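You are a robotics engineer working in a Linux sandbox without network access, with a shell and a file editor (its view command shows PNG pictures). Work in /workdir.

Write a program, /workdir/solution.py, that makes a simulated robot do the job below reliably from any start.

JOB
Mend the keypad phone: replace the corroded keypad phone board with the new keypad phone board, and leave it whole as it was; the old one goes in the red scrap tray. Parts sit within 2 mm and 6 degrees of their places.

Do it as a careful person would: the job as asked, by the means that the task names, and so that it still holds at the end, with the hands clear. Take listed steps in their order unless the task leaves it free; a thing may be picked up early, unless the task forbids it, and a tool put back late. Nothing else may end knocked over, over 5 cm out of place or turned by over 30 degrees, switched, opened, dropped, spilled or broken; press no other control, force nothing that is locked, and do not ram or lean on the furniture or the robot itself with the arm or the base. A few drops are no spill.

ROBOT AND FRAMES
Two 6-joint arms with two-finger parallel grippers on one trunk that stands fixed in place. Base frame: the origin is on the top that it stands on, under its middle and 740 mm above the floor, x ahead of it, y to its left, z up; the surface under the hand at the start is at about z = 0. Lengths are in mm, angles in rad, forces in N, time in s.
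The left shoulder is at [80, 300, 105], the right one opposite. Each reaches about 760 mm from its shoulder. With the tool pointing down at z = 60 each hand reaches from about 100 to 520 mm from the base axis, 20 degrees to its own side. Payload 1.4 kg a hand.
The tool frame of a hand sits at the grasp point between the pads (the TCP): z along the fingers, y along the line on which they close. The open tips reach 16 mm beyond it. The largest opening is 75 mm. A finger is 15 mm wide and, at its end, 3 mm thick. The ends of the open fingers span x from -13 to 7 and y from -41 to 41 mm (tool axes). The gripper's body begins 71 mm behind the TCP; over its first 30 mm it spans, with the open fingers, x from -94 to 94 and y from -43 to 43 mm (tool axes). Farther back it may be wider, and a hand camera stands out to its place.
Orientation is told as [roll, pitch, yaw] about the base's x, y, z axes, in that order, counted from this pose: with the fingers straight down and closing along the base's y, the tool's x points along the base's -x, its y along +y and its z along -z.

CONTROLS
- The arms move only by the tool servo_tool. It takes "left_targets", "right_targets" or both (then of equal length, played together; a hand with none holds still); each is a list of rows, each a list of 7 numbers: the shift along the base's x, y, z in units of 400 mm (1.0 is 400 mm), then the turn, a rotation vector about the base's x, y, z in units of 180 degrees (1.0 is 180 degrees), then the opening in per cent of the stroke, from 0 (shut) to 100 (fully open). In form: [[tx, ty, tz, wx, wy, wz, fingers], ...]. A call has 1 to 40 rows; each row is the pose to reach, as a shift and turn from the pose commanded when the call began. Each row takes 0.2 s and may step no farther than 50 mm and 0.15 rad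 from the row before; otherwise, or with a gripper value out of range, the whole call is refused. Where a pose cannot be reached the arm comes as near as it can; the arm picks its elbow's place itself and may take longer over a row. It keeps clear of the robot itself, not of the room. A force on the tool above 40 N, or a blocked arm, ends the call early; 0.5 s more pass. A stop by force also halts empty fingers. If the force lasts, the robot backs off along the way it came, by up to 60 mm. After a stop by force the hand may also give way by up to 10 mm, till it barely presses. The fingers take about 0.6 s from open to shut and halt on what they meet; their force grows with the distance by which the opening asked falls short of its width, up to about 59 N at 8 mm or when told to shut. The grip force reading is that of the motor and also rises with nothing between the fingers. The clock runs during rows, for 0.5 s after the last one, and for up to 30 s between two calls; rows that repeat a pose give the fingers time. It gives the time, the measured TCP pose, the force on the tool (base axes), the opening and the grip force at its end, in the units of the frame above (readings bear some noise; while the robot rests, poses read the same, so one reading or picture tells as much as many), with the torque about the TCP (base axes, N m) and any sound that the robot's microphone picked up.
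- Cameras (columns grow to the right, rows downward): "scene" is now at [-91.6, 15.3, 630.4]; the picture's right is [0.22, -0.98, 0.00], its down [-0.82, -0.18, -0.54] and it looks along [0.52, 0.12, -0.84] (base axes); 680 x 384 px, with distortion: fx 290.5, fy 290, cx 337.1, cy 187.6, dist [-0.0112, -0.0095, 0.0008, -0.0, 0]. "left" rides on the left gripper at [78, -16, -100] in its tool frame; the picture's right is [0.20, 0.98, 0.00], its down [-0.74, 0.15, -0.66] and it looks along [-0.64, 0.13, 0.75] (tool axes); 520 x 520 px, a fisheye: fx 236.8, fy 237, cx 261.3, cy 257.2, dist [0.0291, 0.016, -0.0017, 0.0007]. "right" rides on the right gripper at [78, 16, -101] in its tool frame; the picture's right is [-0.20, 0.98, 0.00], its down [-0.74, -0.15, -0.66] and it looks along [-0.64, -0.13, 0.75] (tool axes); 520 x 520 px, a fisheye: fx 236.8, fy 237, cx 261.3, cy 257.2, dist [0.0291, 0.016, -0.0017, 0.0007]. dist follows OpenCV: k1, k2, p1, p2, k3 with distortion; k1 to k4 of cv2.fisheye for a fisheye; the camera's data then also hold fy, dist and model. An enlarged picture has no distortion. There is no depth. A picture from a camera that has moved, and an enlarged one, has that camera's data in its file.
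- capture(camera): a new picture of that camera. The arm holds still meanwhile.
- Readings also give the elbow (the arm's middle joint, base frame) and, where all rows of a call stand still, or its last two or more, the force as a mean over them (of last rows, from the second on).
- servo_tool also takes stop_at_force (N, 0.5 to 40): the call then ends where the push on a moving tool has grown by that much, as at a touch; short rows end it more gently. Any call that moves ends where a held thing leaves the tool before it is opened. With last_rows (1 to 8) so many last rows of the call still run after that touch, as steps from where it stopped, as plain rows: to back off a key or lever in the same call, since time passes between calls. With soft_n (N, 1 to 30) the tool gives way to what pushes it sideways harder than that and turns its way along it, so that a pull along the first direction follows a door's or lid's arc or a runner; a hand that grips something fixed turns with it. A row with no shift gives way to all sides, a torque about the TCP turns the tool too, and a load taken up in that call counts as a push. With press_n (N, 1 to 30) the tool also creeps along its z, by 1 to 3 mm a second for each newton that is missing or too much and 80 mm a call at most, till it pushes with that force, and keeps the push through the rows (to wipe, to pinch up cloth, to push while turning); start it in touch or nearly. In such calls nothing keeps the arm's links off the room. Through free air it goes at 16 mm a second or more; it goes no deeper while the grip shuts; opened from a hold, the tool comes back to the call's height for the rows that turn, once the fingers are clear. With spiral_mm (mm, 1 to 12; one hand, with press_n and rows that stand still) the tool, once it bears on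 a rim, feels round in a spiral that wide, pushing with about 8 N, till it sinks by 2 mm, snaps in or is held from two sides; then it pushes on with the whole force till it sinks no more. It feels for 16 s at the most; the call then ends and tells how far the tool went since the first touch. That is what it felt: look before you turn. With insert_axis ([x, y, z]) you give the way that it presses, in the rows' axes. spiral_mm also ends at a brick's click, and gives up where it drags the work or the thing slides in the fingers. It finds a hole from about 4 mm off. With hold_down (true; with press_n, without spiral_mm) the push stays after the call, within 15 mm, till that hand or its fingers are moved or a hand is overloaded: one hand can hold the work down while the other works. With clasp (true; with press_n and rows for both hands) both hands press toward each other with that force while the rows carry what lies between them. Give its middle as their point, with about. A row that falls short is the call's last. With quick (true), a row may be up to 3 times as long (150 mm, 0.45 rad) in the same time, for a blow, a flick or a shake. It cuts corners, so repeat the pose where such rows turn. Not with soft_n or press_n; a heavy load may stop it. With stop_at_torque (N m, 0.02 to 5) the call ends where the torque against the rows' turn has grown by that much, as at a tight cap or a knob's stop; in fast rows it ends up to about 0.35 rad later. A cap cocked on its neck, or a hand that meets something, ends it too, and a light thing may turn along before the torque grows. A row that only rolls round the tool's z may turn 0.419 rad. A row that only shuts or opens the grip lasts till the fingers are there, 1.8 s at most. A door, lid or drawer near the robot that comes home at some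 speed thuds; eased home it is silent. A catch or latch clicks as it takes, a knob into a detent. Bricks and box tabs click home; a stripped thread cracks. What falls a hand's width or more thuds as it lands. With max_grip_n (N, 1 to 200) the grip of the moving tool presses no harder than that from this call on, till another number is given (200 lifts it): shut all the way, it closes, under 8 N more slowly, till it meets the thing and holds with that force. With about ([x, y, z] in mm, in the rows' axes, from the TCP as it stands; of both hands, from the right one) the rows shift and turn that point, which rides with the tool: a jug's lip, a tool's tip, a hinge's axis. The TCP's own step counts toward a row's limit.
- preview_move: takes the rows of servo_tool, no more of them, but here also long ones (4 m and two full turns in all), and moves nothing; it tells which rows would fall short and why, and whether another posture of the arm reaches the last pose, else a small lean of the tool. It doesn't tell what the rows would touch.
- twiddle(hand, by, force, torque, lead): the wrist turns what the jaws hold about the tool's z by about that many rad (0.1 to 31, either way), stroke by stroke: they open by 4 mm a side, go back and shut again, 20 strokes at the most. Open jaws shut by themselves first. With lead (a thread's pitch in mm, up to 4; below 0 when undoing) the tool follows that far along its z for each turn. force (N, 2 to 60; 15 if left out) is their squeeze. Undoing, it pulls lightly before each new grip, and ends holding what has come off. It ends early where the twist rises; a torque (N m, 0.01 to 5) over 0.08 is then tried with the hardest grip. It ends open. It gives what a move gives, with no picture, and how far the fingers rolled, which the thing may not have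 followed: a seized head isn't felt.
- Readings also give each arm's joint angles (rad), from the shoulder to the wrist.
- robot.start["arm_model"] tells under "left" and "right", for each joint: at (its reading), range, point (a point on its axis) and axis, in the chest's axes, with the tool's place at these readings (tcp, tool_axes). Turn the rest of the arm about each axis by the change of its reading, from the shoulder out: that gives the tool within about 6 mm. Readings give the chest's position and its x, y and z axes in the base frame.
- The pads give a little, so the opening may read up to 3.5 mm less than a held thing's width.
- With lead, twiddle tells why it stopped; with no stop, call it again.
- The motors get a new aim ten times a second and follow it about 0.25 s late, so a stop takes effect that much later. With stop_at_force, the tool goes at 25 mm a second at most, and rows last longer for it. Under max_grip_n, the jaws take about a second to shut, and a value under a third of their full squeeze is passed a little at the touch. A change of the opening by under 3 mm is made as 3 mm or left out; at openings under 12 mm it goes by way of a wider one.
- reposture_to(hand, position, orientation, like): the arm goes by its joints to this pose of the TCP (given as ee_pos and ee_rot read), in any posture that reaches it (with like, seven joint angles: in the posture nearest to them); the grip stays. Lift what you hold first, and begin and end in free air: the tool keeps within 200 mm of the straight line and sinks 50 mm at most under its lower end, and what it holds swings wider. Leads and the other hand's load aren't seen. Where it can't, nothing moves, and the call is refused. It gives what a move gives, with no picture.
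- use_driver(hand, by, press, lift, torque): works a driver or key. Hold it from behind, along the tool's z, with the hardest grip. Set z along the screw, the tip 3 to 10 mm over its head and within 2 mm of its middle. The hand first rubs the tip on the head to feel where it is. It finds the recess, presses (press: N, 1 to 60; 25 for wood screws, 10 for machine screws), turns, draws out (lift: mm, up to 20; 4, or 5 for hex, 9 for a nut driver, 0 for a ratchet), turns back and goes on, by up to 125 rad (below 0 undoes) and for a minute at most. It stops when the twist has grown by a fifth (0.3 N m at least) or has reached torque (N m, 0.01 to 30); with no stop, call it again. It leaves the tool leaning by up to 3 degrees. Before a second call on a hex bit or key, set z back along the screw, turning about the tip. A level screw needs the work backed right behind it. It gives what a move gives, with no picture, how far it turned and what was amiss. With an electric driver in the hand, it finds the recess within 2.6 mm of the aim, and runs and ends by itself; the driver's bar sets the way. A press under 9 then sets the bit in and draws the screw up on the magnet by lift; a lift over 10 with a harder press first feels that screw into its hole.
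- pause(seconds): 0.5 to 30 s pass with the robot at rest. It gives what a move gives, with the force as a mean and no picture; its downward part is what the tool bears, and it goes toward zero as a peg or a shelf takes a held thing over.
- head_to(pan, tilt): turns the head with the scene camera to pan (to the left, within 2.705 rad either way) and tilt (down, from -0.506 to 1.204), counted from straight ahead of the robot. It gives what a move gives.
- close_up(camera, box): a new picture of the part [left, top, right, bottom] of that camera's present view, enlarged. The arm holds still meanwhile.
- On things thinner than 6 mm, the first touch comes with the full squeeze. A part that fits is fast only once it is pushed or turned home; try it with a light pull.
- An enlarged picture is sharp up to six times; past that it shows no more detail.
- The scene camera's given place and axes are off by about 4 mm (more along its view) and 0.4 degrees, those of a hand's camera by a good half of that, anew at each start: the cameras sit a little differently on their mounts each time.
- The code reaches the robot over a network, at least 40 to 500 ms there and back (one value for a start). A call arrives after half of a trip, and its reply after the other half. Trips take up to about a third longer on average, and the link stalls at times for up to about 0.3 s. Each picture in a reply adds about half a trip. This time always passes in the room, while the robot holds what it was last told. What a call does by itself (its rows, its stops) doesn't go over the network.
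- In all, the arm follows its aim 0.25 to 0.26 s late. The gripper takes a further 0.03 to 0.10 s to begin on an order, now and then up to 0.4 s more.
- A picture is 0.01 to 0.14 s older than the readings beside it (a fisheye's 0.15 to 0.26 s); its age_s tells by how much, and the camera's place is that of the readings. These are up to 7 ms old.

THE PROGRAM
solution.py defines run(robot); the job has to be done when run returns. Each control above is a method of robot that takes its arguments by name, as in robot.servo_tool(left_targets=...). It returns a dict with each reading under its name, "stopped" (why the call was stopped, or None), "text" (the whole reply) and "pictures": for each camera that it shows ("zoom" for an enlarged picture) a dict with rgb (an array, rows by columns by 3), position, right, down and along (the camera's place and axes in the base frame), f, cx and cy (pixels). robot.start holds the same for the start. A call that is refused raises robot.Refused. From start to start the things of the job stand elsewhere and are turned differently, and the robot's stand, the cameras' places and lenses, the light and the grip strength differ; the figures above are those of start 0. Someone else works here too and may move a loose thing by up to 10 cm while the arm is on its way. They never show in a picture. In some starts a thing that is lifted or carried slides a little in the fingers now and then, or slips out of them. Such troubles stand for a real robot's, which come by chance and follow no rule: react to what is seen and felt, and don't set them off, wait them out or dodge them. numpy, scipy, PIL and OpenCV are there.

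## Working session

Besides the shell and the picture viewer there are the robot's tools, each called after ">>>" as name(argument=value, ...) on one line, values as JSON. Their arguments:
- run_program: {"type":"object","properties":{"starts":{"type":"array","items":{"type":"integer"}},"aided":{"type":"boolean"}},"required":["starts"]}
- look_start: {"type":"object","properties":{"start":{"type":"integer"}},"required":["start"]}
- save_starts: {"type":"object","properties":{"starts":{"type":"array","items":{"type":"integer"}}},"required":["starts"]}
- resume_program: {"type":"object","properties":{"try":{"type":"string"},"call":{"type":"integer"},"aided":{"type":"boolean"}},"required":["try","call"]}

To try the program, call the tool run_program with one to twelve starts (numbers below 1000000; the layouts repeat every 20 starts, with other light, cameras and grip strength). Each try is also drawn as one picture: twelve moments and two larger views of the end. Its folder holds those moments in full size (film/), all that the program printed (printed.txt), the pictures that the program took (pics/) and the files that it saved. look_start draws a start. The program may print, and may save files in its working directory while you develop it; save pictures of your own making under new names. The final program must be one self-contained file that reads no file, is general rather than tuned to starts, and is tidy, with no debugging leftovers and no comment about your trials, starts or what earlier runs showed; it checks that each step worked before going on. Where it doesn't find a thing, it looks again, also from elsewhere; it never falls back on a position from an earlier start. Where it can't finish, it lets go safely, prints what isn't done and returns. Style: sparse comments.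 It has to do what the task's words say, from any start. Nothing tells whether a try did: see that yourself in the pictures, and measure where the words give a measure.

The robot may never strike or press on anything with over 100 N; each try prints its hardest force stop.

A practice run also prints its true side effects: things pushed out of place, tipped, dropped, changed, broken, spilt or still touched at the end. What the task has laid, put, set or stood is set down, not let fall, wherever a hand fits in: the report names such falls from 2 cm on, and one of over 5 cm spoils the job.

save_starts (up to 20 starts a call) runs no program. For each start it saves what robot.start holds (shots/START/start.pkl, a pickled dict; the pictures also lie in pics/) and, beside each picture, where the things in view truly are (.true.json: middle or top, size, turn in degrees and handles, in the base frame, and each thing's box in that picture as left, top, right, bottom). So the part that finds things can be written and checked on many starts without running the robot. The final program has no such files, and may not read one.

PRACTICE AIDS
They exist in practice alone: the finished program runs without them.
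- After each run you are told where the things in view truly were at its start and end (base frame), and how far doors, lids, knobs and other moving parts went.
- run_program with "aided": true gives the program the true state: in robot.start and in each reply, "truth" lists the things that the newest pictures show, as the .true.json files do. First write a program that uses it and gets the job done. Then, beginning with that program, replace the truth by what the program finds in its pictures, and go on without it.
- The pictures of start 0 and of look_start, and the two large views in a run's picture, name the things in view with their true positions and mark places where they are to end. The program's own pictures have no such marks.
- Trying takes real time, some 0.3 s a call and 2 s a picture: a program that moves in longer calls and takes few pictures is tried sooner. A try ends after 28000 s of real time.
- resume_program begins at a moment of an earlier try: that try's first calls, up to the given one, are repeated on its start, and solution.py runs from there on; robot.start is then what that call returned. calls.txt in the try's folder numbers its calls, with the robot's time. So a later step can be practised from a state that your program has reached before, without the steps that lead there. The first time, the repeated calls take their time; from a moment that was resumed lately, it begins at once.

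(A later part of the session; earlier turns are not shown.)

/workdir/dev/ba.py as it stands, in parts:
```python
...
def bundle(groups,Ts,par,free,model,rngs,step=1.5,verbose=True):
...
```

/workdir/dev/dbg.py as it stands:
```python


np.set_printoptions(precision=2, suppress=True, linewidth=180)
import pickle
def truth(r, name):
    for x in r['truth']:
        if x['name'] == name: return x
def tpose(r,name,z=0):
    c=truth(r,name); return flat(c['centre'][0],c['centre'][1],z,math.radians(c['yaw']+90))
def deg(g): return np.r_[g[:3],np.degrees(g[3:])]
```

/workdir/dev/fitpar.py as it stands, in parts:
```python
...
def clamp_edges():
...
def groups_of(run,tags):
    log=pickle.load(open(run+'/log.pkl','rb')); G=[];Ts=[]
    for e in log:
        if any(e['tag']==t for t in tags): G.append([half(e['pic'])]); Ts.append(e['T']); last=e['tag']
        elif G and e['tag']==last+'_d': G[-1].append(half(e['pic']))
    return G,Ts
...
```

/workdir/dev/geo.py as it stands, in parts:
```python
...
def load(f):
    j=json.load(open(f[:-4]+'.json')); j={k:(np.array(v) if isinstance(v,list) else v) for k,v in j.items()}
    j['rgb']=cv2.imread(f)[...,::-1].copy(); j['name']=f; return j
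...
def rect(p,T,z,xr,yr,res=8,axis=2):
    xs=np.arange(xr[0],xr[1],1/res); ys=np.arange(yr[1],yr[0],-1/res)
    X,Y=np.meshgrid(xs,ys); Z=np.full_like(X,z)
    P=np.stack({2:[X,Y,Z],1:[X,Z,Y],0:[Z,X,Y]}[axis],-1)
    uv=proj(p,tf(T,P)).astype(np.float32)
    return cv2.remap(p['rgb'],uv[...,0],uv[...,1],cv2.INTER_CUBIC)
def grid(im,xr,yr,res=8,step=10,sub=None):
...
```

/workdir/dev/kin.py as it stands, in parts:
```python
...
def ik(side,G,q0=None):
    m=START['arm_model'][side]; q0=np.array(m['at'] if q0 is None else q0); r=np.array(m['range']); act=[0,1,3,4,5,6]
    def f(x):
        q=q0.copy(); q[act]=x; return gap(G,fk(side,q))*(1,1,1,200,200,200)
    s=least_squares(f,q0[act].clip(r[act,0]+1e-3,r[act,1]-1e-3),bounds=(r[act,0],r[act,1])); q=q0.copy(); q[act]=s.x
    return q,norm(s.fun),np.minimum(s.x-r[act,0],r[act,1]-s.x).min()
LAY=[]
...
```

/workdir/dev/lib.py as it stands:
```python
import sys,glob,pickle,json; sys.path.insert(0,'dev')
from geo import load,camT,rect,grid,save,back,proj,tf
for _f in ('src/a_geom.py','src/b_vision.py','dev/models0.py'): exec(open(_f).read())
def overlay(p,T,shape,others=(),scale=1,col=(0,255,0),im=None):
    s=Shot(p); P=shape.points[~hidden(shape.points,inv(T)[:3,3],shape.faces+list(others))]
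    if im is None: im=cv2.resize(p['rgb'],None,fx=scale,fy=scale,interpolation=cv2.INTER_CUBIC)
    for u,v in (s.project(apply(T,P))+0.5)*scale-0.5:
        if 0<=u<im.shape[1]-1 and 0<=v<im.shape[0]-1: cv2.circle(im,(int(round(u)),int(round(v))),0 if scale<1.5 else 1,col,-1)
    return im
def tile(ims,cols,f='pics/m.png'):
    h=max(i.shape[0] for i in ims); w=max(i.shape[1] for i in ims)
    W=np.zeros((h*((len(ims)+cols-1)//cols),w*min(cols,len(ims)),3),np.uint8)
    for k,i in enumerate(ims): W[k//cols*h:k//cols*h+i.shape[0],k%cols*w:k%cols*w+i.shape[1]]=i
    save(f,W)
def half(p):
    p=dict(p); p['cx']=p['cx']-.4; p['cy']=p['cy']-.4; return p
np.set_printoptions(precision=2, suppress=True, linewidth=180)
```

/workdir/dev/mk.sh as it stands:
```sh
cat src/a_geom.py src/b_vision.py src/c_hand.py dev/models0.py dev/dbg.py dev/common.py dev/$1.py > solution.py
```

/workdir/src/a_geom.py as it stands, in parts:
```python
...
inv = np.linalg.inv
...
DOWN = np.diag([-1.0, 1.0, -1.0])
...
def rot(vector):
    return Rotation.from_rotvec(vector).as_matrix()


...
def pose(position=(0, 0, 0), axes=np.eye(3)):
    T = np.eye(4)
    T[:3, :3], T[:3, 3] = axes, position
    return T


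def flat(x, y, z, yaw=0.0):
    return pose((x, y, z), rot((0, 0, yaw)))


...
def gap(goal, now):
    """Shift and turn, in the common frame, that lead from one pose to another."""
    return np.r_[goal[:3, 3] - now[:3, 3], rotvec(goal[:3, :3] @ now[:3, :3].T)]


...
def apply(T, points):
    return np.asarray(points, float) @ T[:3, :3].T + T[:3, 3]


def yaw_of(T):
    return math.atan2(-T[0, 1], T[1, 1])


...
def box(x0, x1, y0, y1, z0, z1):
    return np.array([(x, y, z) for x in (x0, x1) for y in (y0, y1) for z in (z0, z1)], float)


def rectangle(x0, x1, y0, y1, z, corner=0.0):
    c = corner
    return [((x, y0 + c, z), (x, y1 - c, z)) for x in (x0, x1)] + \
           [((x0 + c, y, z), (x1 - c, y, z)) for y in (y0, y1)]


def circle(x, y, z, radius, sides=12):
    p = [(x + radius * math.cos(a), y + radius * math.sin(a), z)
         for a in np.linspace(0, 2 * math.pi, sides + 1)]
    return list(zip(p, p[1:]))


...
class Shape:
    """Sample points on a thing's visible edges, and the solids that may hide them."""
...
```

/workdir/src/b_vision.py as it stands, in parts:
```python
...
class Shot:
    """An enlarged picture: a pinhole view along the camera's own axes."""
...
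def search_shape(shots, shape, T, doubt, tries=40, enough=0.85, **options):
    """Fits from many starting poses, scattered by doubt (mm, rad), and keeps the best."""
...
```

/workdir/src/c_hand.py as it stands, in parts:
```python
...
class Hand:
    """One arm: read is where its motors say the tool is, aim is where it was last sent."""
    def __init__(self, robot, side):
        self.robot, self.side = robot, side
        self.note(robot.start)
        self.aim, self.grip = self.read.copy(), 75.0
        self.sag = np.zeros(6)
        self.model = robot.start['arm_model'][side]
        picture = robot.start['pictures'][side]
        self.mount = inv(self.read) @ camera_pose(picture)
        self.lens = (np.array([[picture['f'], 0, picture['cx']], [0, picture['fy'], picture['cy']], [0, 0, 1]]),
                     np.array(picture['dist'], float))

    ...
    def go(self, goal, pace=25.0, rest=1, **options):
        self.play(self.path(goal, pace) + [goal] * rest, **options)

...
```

View /workdir/pics/m.png

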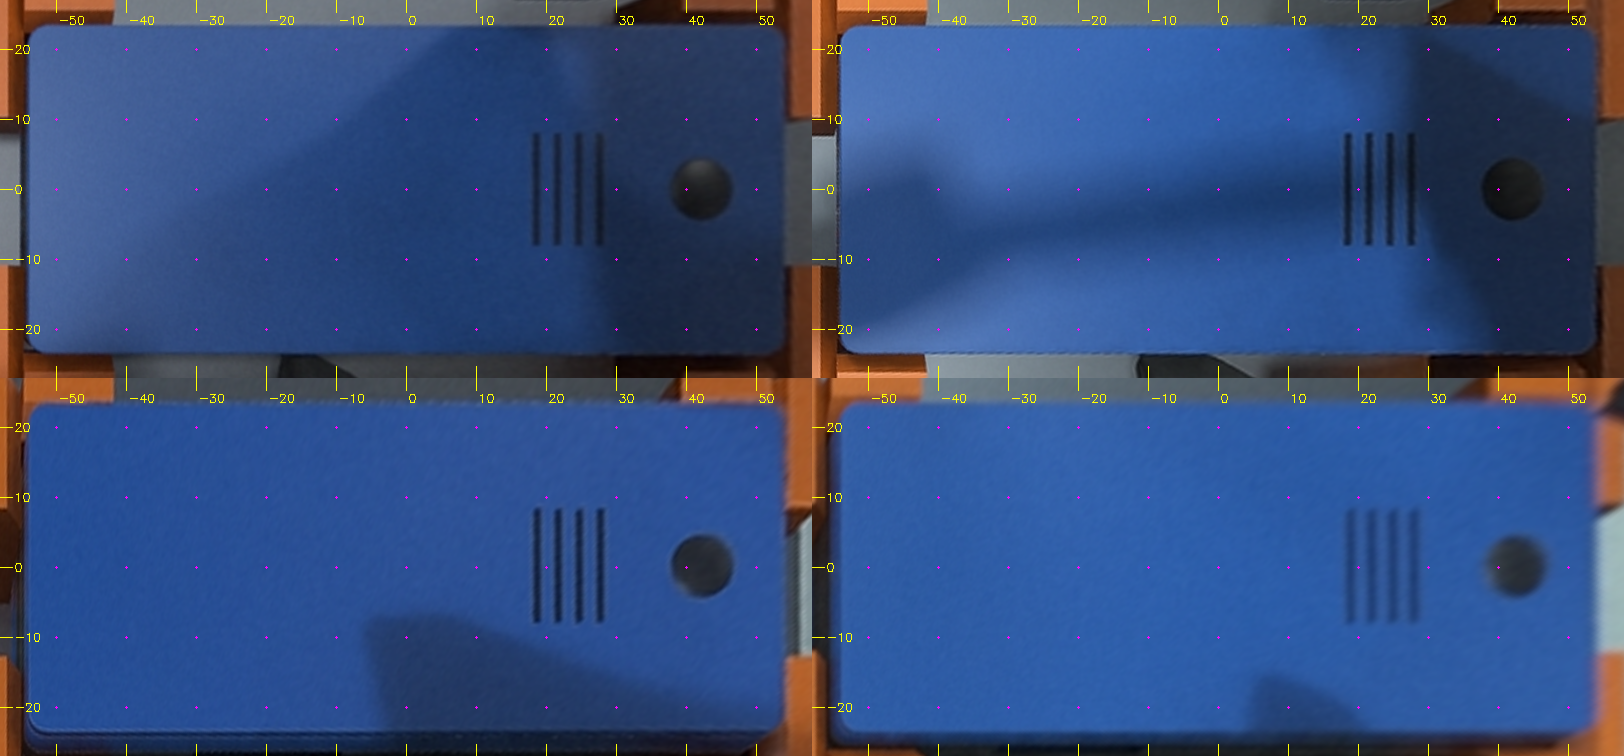

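```bash
cd /workdir; cat > dev/w5.py <<'E'
exec(open('dev/fitpar.py').read())
G=[];Ts=[]
for r in ('019_start15','020_start0','018_start7','018_start1','018_start4'):
    log=pickle.load(open(f'runs/{r}/log.pkl','rb'))
    for k in (0,1,8,9,10): G.append([half(log[k]['pic'])]); Ts.append(log[k]['T'])
ce,cs=clamp_edges()
par=dict(z=32.9,x0=-54,x1=54,ly=23.4,s0=18.1,s1=28.1,sy=8,sz=33,hx=42,hr=4.4,hz=33.3)
def cover(q):
    E=rectangle(q['x0'],q['x1'],-q['ly'],q['ly'],q['z'],4)+circle(q['hx'],0,q['hz'],q['hr'])
    E+=[((x,-7,q['sz']),(x,7,q['sz'])) for x in (q['s0'],q['s1'])]
    return E
def model(q): return ce+cover(q), cs+[box(-53.5,53.5,-23.1,23.1,18,32.5)]
Ts,par=ba.bundle(G,Ts,par,list(par),model,[(.5,1),(.4,1),(.4,1)])
G,Ts=groups_of('runs/019_start15',['open','old0','old1','old2','old3'])
par=dict(z=23.2,gz=23.2,lx=49.9,ly=21.5,g0=-46,g1=-40,gy=12.7,c0=-23.3,c1=-9.2,cy=8,cz=24.3,s0=18,s1=40,sy=13,sz=25.5)
def board2(q): return rectangle(-q['lx'],q['lx'],-q['ly'],q['ly'],q['z'],2.5)+rectangle(q['g0'],q['g1'],-q['gy'],q['gy'],q['gz'])+rectangle(q['c0'],q['c1'],-q['cy'],q['cy'],q['cz'],1)+rectangle(q['s0'],q['s1'],-q['sy'],q['sy'],q['sz'],1)
def model(q): return ce+board2(q), cs+[box(-53.5,53.5,-23.3,23.3,18,22)]
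Ts,par=ba.bundle(G,Ts,par,list(par),model,[(.5,1),(.4,1),(.4,1)])
sh=Shape(board2(par)); G=[];Ts=[]
for r in ('020_start15','020_start0'):
    for e in pickle.load(open(f'runs/{r}/log.pkl','rb')):
        if e['tag']=='new':
            f=search_shape([Shot(e['pic'])],sh,e['T']@flat(0,0,-9.2),(4,4,5,.05,.05,.04),tries=150,enough=.9); print(round(f.share,2),(inv(e['T'])@f.T)[:3,3]); G.append([half(e['pic'])]); Ts.append(f.T)
ims=[grid(rect(G[k][0],Ts[k],23.2,(-58,58),(-27,27),7),(-58,58),(-27,27),7) for k in (0,2,5,9)]; tile(ims,2)
free=[k for k in par if k not in('gz','g0','g1','gy','lx','ly')]
Ts,par=ba.bundle(G,Ts,par,free,lambda q:(board2(q),[]),[(.5,1),(.4,1),(.4,1)])
E
python3 dev/w5.py
```

```text
0.5 19592 med 0.145 {'z': 32.96, 'x0': -54.02, 'x1': 54.04, 'ly': 23.49, 's0': 17.75, 's1': 28.03, 'sy': 8.0, 'sz': 33.22, 'hx': 41.96, 'hr': 4.46, 'hz': 33.13}
0.4 19646 med 0.14 {'z': 32.97, 'x0': -54.02, 'x1': 54.04, 'ly': 23.49, 's0': 17.74, 's1': 28.03, 'sy': 8.0, 'sz': 33.24, 'hx': 41.96, 'hr': 4.46, 'hz': 33.13}
0.4 19658 med 0.14 {'z': 32.97, 'x0': -54.02, 'x1': 54.04, 'ly': 23.49, 's0': 17.73, 's1': 28.03, 'sy': 8.0, 'sz': 33.24, 'hx': 41.96, 'hr': 4.46, 'hz': 33.13}
0.5 7293 med 0.171 {'z': 22.64, 'gz': 23.38, 'lx': 49.95, 'ly': 21.59, 'g0': -46.01, 'g1': -39.95, 'gy': 12.71, 'c0': -23.42, 'c1': -9.29, 'cy': 8.07, 'cz': 24.18, 's0': 17.77, 's1': 39.69, 'sy': 12.95, 'sz': 25.36}
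0.4 7239 med 0.165 {'z': 22.65, 'gz': 23.37, 'lx': 49.94, 'ly': 21.58, 'g0': -46.01, 'g1': -39.95, 'gy': 12.7, 'c0': -23.43, 'c1': -9.28, 'cy': 8.07, 'cz': 24.15, 's0': 17.77, 's1': 39.69, 'sy': 12.96, 'sz': 25.36}
0.4 7240 med 0.164 {'z': 22.65, 'gz': 23.37, 'lx': 49.94, 'ly': 21.58, 'g0': -46.01, 'g1': -39.95, 'gy': 12.71, 'c0': -23.42, 'c1': -9.28, 'cy': 8.07, 'cz': 24.15, 's0': 17.77, 's1': 39.7, 'sy': 12.96, 'sz': 25.36}
0.98 [-1.47 -0.56 -7.44]
0.96 [-3.57  0.31 -8.5 ]
0.86 [-2.43  2.39 -5.92]
0.96 [-0.42 -2.66 -8.6 ]
0.97 [ 0.12  2.74 -5.41]
0.99 [ 4.79 -4.91 -3.37]
0.99 [ 3.87 -2.57 -1.54]
0.88 [ 5.73 -2.68 -1.17]
0.96 [ 2.48 -4.2  -5.45]
1.0 [ 5.87 -2.05 -4.15]
0.5 2952 med 0.103 {'z': 22.53, 'c0': -23.41, 'c1': -9.23, 'cy': 8.03, 'cz': 24.29, 's0': 17.86, 's1': 39.92, 'sy': 13.02, 'sz': 25.04}
0.4 2888 med 0.099 {'z': 22.48, 'c0': -23.4, 'c1': -9.27, 'cy': 8.03, 'cz': 24.35, 's0': 17.85, 's1': 39.9, 'sy': 13.02, 'sz': 25.03}
0.4 2882 med 0.096 {'z': 22.49, 'c0': -23.35, 'c1': -9.3, 'cy': 8.03, 'cz': 24.42, 's0': 17.85, 's1': 39.9, 'sy': 13.02, 'sz': 25.04}
```

View /workdir/pics/m.png

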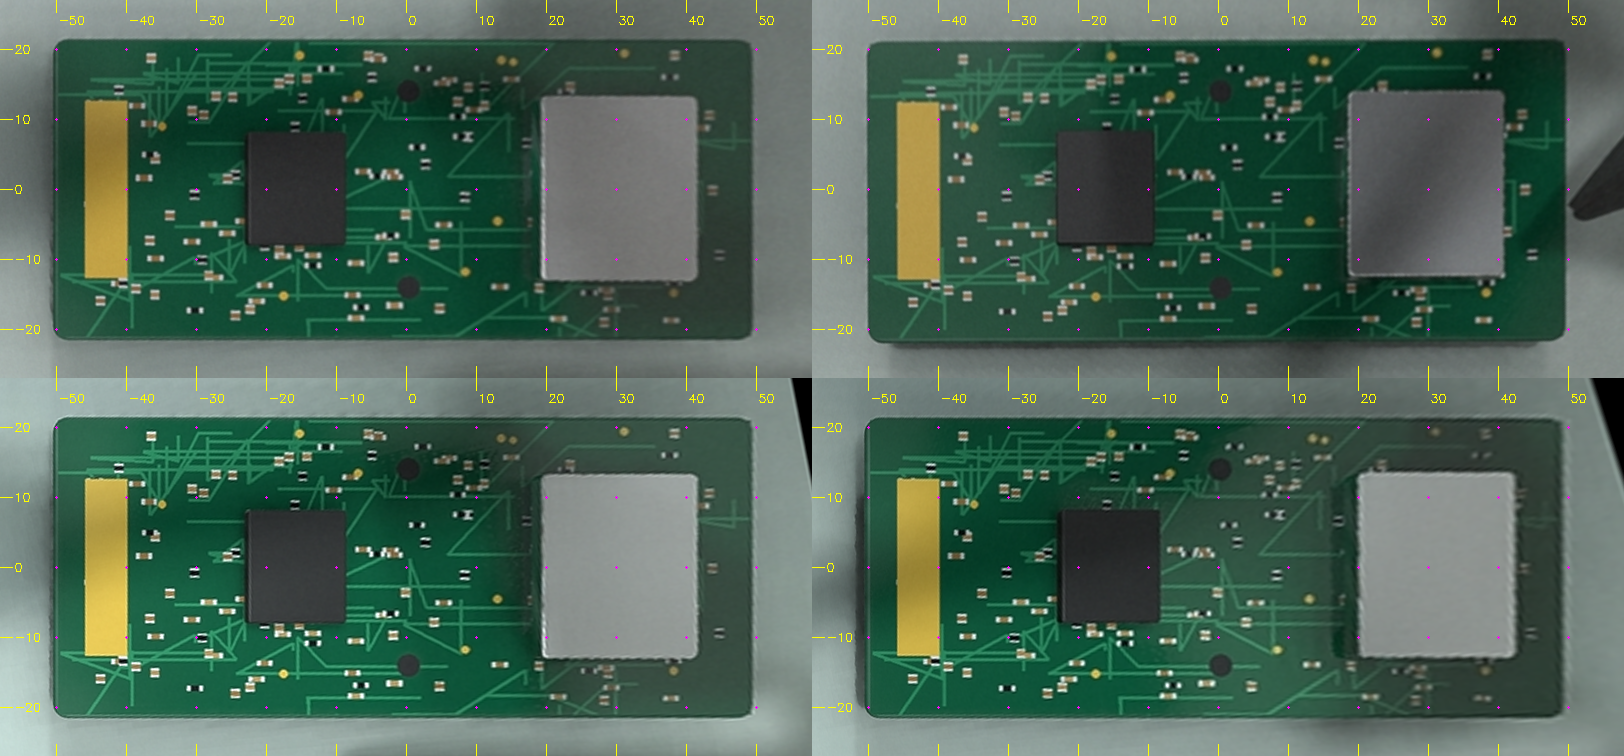

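```bash
cd /workdir; cat > dev/e12.py <<'E'
def run(robot):
    L=Hand(robot,'left'); R=Hand(robot,'right'); R.go(pose((300,-400,150),DOWN))
    L.go(pose((330,0,80),DOWN))
    def rows(T): return [[*map(float, gap(T, L.aim) / np.repeat([400, math.pi], 3)),100]]
    for p,t in (((330,-50,80),0),((338,-159,76),12),((338,-159,76),18),((338,-159,30),12)):
        r=robot.preview_move(left_targets=rows(pose(p,rot((-math.radians(t),0,0))@DOWN))); print({k:v for k,v in r.items() if k not in('truth','pictures')})
    L.go(pose((338,-200,80),DOWN)); print({k:v for k,v in L.reply.items() if k not in('truth','pictures')})
    print(robot.start['arm_model']['left']['range'], L.joints)
    L.go(L.aim); print(L.read[:3,3], L.reply['text'][:300])
    r=robot.head_to(pan=0.3,tilt=1.0); print(list(r), list(r.get('pictures',{})))
    r=robot.capture(camera='scene'); print(list(r), {k:v for k,v in r['pictures']['scene'].items() if k!='rgb'})
    r=robot.close_up(camera='scene',box=[200,100,500,280]); print({k:(v if k!='rgb' else v.shape) for k,v in r['pictures']['zoom'].items()})
E
sh dev/mk.sh e12
```

```text
(no output)
```

>>> run_program(starts=[0], aided=true)

```text
start 0: the program ran to its end; ended at 10 s after 11 calls; force stops 0; side effects: none; picture: runs/021_start0/film.png
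truly, at the start (base frame, mm): phone clamp middle [302.0, 92.0, 18.0], turned -109.0 degrees; new keypad phone board middle [332.0, 281.0, 15.0], turned -89.0 degrees; blue front shell middle [302.0, 92.0, 22.0], turned -109.0 degrees; black middle frame middle [302.0, 92.0, 26.0], turned -109.0 degrees; blue battery cover middle [302.0, 92.0, 31.0], turned -109.0 degrees; red scrap tray inside top [338.0, -159.0, 8.0], turned -89.0 degrees; red scrap tray middle [338.0, -159.0, 14.0], turned -89.0 degrees; water damage lesson board middle [354.0, 111.0, 7.0], turned -89.0 degrees; leaflet middle [640.0, 186.0, 133.0], turned -89.0 degrees
truly, at the end (base frame, mm): phone clamp middle [302.0, 92.0, 18.0], turned -109.0 degrees; new keypad phone board middle [332.0, 281.0, 15.0], turned -89.0 degrees; blue front shell middle [302.0, 92.0, 22.0], turned -109.0 degrees; black middle frame middle [302.0, 92.0, 26.0], turned -109.0 degrees; blue battery cover middle [302.0, 92.0, 31.0], turned -109.0 degrees; red scrap tray inside top [338.0, -159.0, 8.0], turned -89.0 degrees; red scrap tray middle [338.0, -159.0, 14.0], turned -89.0 degrees; water damage lesson board middle [354.0, 111.0, 7.0], turned -89.0 degrees; leaflet middle [640.0, 186.0, 133.0], turned -89.0 degrees
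]\nhead pan, tilt: [0.22, 1.005]", 'time_s': 7.4, 'left_ee_pos': [332.3, -56.1, 80.8], 'left_ee_rot': [-0.01, -0.002, -0.002], 'left_wrist_force': [1.7, -1.8, 0.4], 'left_moment': [0.0, 0.01, -0.03], 'left_opening': 74.9, 'left_gripper_force': 0.1, 'left_joint angles': [0.843, 0.906, 0.0, 0.693, 1.534, 1.566, 0.84], 'left_elbow': [210.9, 130.2, 268.1], 'left hand out of reach, approached as far as the arm can': 'row 3 (row 3: joint 4 at its end (1 is at the shoulder); short by 9.0 mm and 0.0 rad)', 'right_ee_pos': [301.0, -398.9, 148.4], 'right_ee_rot': [0.002, 0.003, 0.002], 'right_wrist_force': [1.0, 0.7, 0.0], 'right_moment': [-0.02, 0.02, -0.01], 'right_opening': 74.9, 'right_gripper_force': 0.1, 'right_joint angles': [-0.333, 0.119, 0.0, 1.607, 1.419, 1.569, -0.335], 'right_elbow': [108.9, -316.9, 367.2], "left joints allow a turn about the tool's z of": [0.0, -1.222], 'chest position': [-0.1, 0.0, 105.0], 'chest axes': [[1.0, 0.0, 0.0], [0.0, 1.0, 0.0], [0.0, 0.0, 1.0]], 'head pan, tilt': [0.22, 1.005]}
[[-2.58309, 3.01942], [-1.53589, 2.05949], [0.0, 0.0], [0.03491, 3.05433], [-1.53589, 1.53589], [0.03491, 3.10669], [-2.05949, 2.05949]] [0.843, 0.906, 0.0, 0.693, 1.534, 1.566, 0.84]
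[332.5 -55.9  80.7] time_s: 8.5
left_ee_pos: [332.5, -55.9, 80.7]
left_ee_rot: [-0.01, -0.002, -0.003]
left_wrist_force: [-1.2, 1.0, -0.4]
left_mean force: [-1.42, 1.46, -0.31]
left_moment: [-0.04, -0.03, 0.0]
left_opening: 74.9
left_gripper_force: 0.0
left_joint angles: [0.843, 0.906, 0.0, 0.693, 1.534, 1.566, 0.84]
l
['stopped', 'text', 'time_s', 'left_ee_pos', 'left_ee_rot', 'left_wrist_force', 'left_moment', 'left_opening', 'left_gripper_force', 'left_joint angles', 'left_elbow', 'right_ee_pos', 'right_ee_rot', 'right_wrist_force', 'right_moment', 'right_opening', 'right_gripper_force', 'right_joint angles', 'right_elbow', 'chest position', 'chest axes', 'head pan, tilt', 'truth', 'pictures'] []
['stopped', 'text', 'taken', 'truth', 'pictures'] {'position': array([-92.9,  20.8, 630.6]), 'right': array([ 0.3 , -0.96,  0.  ]), 'down': array([-0.8 , -0.25, -0.54]), 'along': array([ 0.52,  0.16, -0.84]), 'f': 290.5, 'cx': 337.1, 'cy': 187.6, 'fy': 290.0, 'dist': array([-0.01, -0.01,  0.  , -0.  ,  0.  ]), 'model': 'radial', 'age_s': 0.035}
{'position': array([-92.9,  20.8, 630.6]), 'right': array([ 0.3 , -0.96,  0.  ]), 'down': array([-0.8 , -0.25, -0.54]), 'along': array([ 0.52,  0.16, -0.84]), 'f': 616.2, 'cx': 312.2, 'cy': 187.5, 'age_s': 0.042, 'rgb': (385, 680, 3)}
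```

```bash
cd /workdir; cut -c1-700 runs/021_start0/printed.txt | head -5; grep -o "out of reach[^\\]*" runs/021_start0/printed.txt | head -3; cat dev/kin.py
```

```text
{'stopped': None, 'text': 'every row is in reach', 'every row is in reach': ''}
{'stopped': None, 'text': 'left hand would fall short: row 1 (row 1: joint 4 at its end (1 is at the shoulder); short by 51.0 mm and 0.07 rad; no clear posture reaches the last pose from here; it does with the tool turned by [-0.262, 0.0, 0.0] rad about the base axes)', 'left hand would fall short': 'row 1 (row 1: joint 4 at its end (1 is at the shoulder); short by 51.0 mm and 0.07 rad; no clear posture reaches the last pose from here; it does with the tool turned by [-0.262, 0.0, 0.0] rad about the base axes)'}
{'stopped': None, 'text': 'left hand would fall short: row 1 (row 1: joint 4 at its end (1 is at the shoulder); short by 11.0 mm and 0.017 rad; no clear posture reaches the last pose from here; it does with the tool turned by [-0.262, 0.0, 0.0] rad about the base axes)', 'left hand would fall short': 'row 1 (row 1: joint 4 at its end (1 is at the shoulder); short by 11.0 mm and 0.017 rad; no clear posture reaches the last pose from here; it does with the tool turned by [-0.262, 0.0, 0.0] rad about the base axes)'}
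{'stopped': None, 'text': "left hand would fall short: row 1 (row 1: the arm can't take that pose from this posture; short by 21.0 mm and 0.017 rad; no clear posture reaches the last pose from here; it does with the tool turned by [-0.262, 0.0, 0.0] rad about the base axes)", 'left hand would fall short': "row 1 (row 1: the arm can't take that pose from this posture; short by 21.0 mm and 0.017 rad; no clear posture reaches the last pose from here; it does with the tool turned by [-0.262, 0.0, 0.0] rad about the base axes)"}
{'stopped': None, 'text': "time_s: 7.4\nleft_ee_pos: [332.3, -56.1, 80.8]\nleft_ee_rot: [-0.01, -0.002, -0.002]\nleft_wrist_force: [1.7, -1.8, 0.4]\nleft_moment: [0.0, 0.01, -0.03]\nleft_opening: 74.9\nleft_gripper_force: 0.1\nleft_joint angles: [0.843, 0.906, 0.0, 0.693, 1.534, 1.566, 0.84]\nleft_elbow: [210.9, 130.2, 268.1]\nleft hand out of reach, approached as far as the arm can: row 3 (row 3: joint 4 at its end (1 is at the shoulder); short by 9.0 mm and 0.0 rad)\nright_ee_pos: [301.0, -398.9, 148.4]\nright_ee_rot: [0.002, 0.003, 0.002]\nright_wrist_force: [1.0, 0.7, 0.0]\nright_moment: [-0.02, 0.02, -0.01]\nright_opening: 74.9\nright_gripper_force: 0.1\nright_joint angles: [-0.333, 0.1
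out of reach, approached as far as the arm can: row 3 (row 3: joint 4 at its end (1 is at the shoulder); short by 9.0 mm and 0.0 rad)
out of reach, approached as far as the arm can': 'row 3 (row 3: joint 4 at its end (1 is at the shoulder); short by 9.0 mm and 0.0 rad)', 'right_ee_pos': [301.0, -398.9, 148.4], 'right_ee_rot': [0.002, 0.003, 0.002], 'right_wrist_force': [1.0, 0.7, 0.0], 'right_moment': [-0.02, 0.02, -0.01], 'right_opening': 74.9, 'right_gripper_force': 0.1, 'right_joint angles': [-0.333, 0.119, 0.0, 1.607, 1.419, 1.569, -0.335], 'right_elbow': [108.9, -316.9, 367.2], "left joints allow a turn about the tool's z of": [0.0, -1.222], 'chest position': [-0.1, 0.0, 105.0], 'chest axes': [[1.0, 0.0, 0.0], [0.0, 1.0, 0.0], [0.0, 0.0, 1.0]], 'head pan, tilt': [0.22, 1.005]}
exec(open('dev/lib.py').read())
START=pickle.load(open('shots/0/start.pkl','rb'))
def fk(side,q):
    m=START['arm_model'][side]; T=np.eye(4)
    for axis,point,at,now in zip(m['axis'],m['point'],m['at'],q):
        if norm(axis)>0:
            R=rot(np.array(axis)/norm(axis)*(now-at)); T=T@pose(point-R@point,R)
    return pose((0,0,105))@T@pose(m['tcp'],np.array(m['tool_axes']).T)
def ik(side,G,q0=None):
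    m=START['arm_model'][side]; q0=np.array(m['at'] if q0 is None else q0); r=np.array(m['range']); act=[0,1,3,4,5,6]
    def f(x):
        q=q0.copy(); q[act]=x; return gap(G,fk(side,q))*(1,1,1,200,200,200)
    s=least_squares(f,q0[act].clip(r[act,0]+1e-3,r[act,1]-1e-3),bounds=(r[act,0],r[act,1])); q=q0.copy(); q[act]=s.x
    return q,norm(s.fun),np.minimum(s.x-r[act,0],r[act,1]-s.x).min()
LAY=[]
for s in range(20):
    t={x['name']:x for x in json.load(open(f'shots/{s}/pics/000_scene.true.json'))['things']}
    LAY.append(t)
if __name__=='__main__':
    for k,v in START['arm_model']['right'].items(): print(k,v)
    print(fk('right',START['right_joint angles']))
    for s,t in enumerate(LAY):
        g=lambda n:(t[n]['centre'][:2],t[n]['yaw']+90) if n in t else None
        print(s,g('phone clamp'),g('new keypad phone board'),g('red scrap tray'),g('water damage lesson board'),g('leaflet'))
```

```bash
cd /workdir; cat > dev/w6.py <<'E'
exec(open('dev/kin.py').read().split("if __name__")[0])
for s,t in enumerate(LAY):
    P=lambda n:flat(*t[n]['centre'][:2],0,math.radians(t[n]['yaw']+90))
    C=P('phone clamp'); o=[]
    for X,z in ((0,24),(18,24),(18,60),(0,70),(30,60),(-20,70)):
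        q,e,m=ik('left',C@pose((X,0,z+16),DOWN)); o.append(round(float(m),2) if e<.1 else -round(e))
    TR=P('red scrap tray'); r=[]
    for z in (14,45,60):
      for tilt in range(0,60,2):
        A=TR[:3,:3]@rot((-math.radians(tilt),0,0))@DOWN
        q,e,m=ik('left',pose(apply(TR,(0,3,z))-A[:,2]*16,A))
        if e<.1 and m>.06: break
      r.append(tilt)
    print(s,C[:2,3],round(math.degrees(yaw_of(C))),o,TR[:2,3],r,t['new keypad phone board']['centre'][:2] if 'new keypad phone board' in t else None,t['water damage lesson board']['centre'][:2],t['water damage lesson board']['yaw'])
E
python3 dev/w6.py
```

```text
0 [302.  92.] -19 [0.49, 0.46, 0.32, 0.31, 0.3, 0.34] [ 338. -159.] [14, 16, 18] [332.0, 281.0] [354.0, 111.0] -89.0
1 [315.  36.] 23 [0.45, 0.43, 0.3, 0.27, 0.28, 0.29] [ 345. -170.] [18, 20, 22] [345.0, 270.0] [365.0, 100.0] -90.0
2 [387.  91.] -25 [0.34, 0.28, 0.14, 0.16, 0.09, 0.22] [ 337. -105.] [4, 8, 10] [328.0, 335.0] [351.0, 166.0] -89.0
3 [409.  55.] 20 [0.27, 0.23, 0.07, 0.08, 0.03, 0.13] [ 336. -179.] [18, 20, 22] [318.0, 261.0] [345.0, 92.0] -88.0
4 [331.  88.] 35 [0.49, 0.48, 0.34, 0.31, 0.33, 0.32] [ 343. -140.] [12, 14, 16] [340.0, 300.0] [361.0, 130.0] -90.0
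5 [365. 175.] 11 [0.48, 0.45, 0.32, 0.3, 0.3, 0.33] [279. -69.] [0, 0, 0] [281.0, 371.0] [300.0, 201.0] -90.0
6 [393.  69.] -19 [0.29, 0.22, 0.07, 0.11, 0.0, 0.17] [ 330. -118.] [6, 8, 10] [339.0, 322.0] [355.0, 152.0] -91.0
7 [367. 154.] -42 [0.45, 0.42, 0.28, 0.28, 0.26, 0.31] [ 337. -141.] [10, 14, 14] [329.0, 299.0] [352.0, 130.0] -89.0
8 [323.  82.] -18 [0.45, 0.42, 0.28, 0.28, 0.26, 0.31] [ 335. -118.] [6, 10, 12] [339.0, 322.0] [357.0, 151.0] -91.0
9 [336. 150.] 20 [0.51, 0.49, 0.35, 0.33, 0.34, 0.35] [ 334. -169.] [14, 18, 20] [322.0, 271.0] [347.0, 101.0] -88.0
10 [352.  86.] 11 [0.43, 0.4, 0.27, 0.26, 0.25, 0.28] [333. -98.] [2, 6, 8] [325.0, 341.0] [348.0, 172.0] -89.0
11 [346.  30.] 7 [0.36, 0.33, 0.19, 0.19, 0.16, 0.22] [ 334. -164.] [14, 18, 20] [338.0, 276.0] [356.0, 105.0] -90.0
12 [402.  68.] -38 [0.26, 0.18, 0.01, 0.06, -5, 0.14] [ 323. -133.] [8, 10, 12] [328.0, 307.0] [346.0, 137.0] -91.0
13 [320. 111.] -19 [0.48, 0.45, 0.32, 0.31, 0.3, 0.33] [ 345. -120.] [8, 12, 14] [345.0, 320.0] [365.0, 150.0] -90.0
14 [395.  73.] -10 [0.3, 0.24, 0.09, 0.12, 0.03, 0.18] [ 335. -125.] [6, 10, 12] [331.0, 315.0] [352.0, 145.0] -89.0
15 [363.  74.] 53 [0.45, 0.45, 0.31, 0.28, 0.31, 0.28] [ 326. -226.] [26, 30, 30] [334.0, 214.0] [351.0, 44.0] -91.0
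16 [322.  44.] -39 [0.39, 0.35, 0.21, 0.22, 0.18, 0.26] [ 286. -145.] [4, 8, 10] [281.0, 295.0] [303.0, 126.0] -89.0
17 [300. 185.] -5 [0.54, 0.53, 0.39, 0.36, 0.38, 0.37] [ 289. -130.] [2, 6, 8] [288.0, 310.0] [309.0, 140.0] -90.0
18 [313.  98.] -37 [0.47, 0.44, 0.31, 0.3, 0.29, 0.33] [ 275. -154.] [4, 8, 10] [273.0, 286.0] [294.0, 116.0] -90.0
19 [330.  59.] -34 [0.4, 0.36, 0.23, 0.23, 0.19, 0.27] [ 345. -120.] [8, 12, 14] [345.0, 320.0] [365.0, 150.0] -90.0
```

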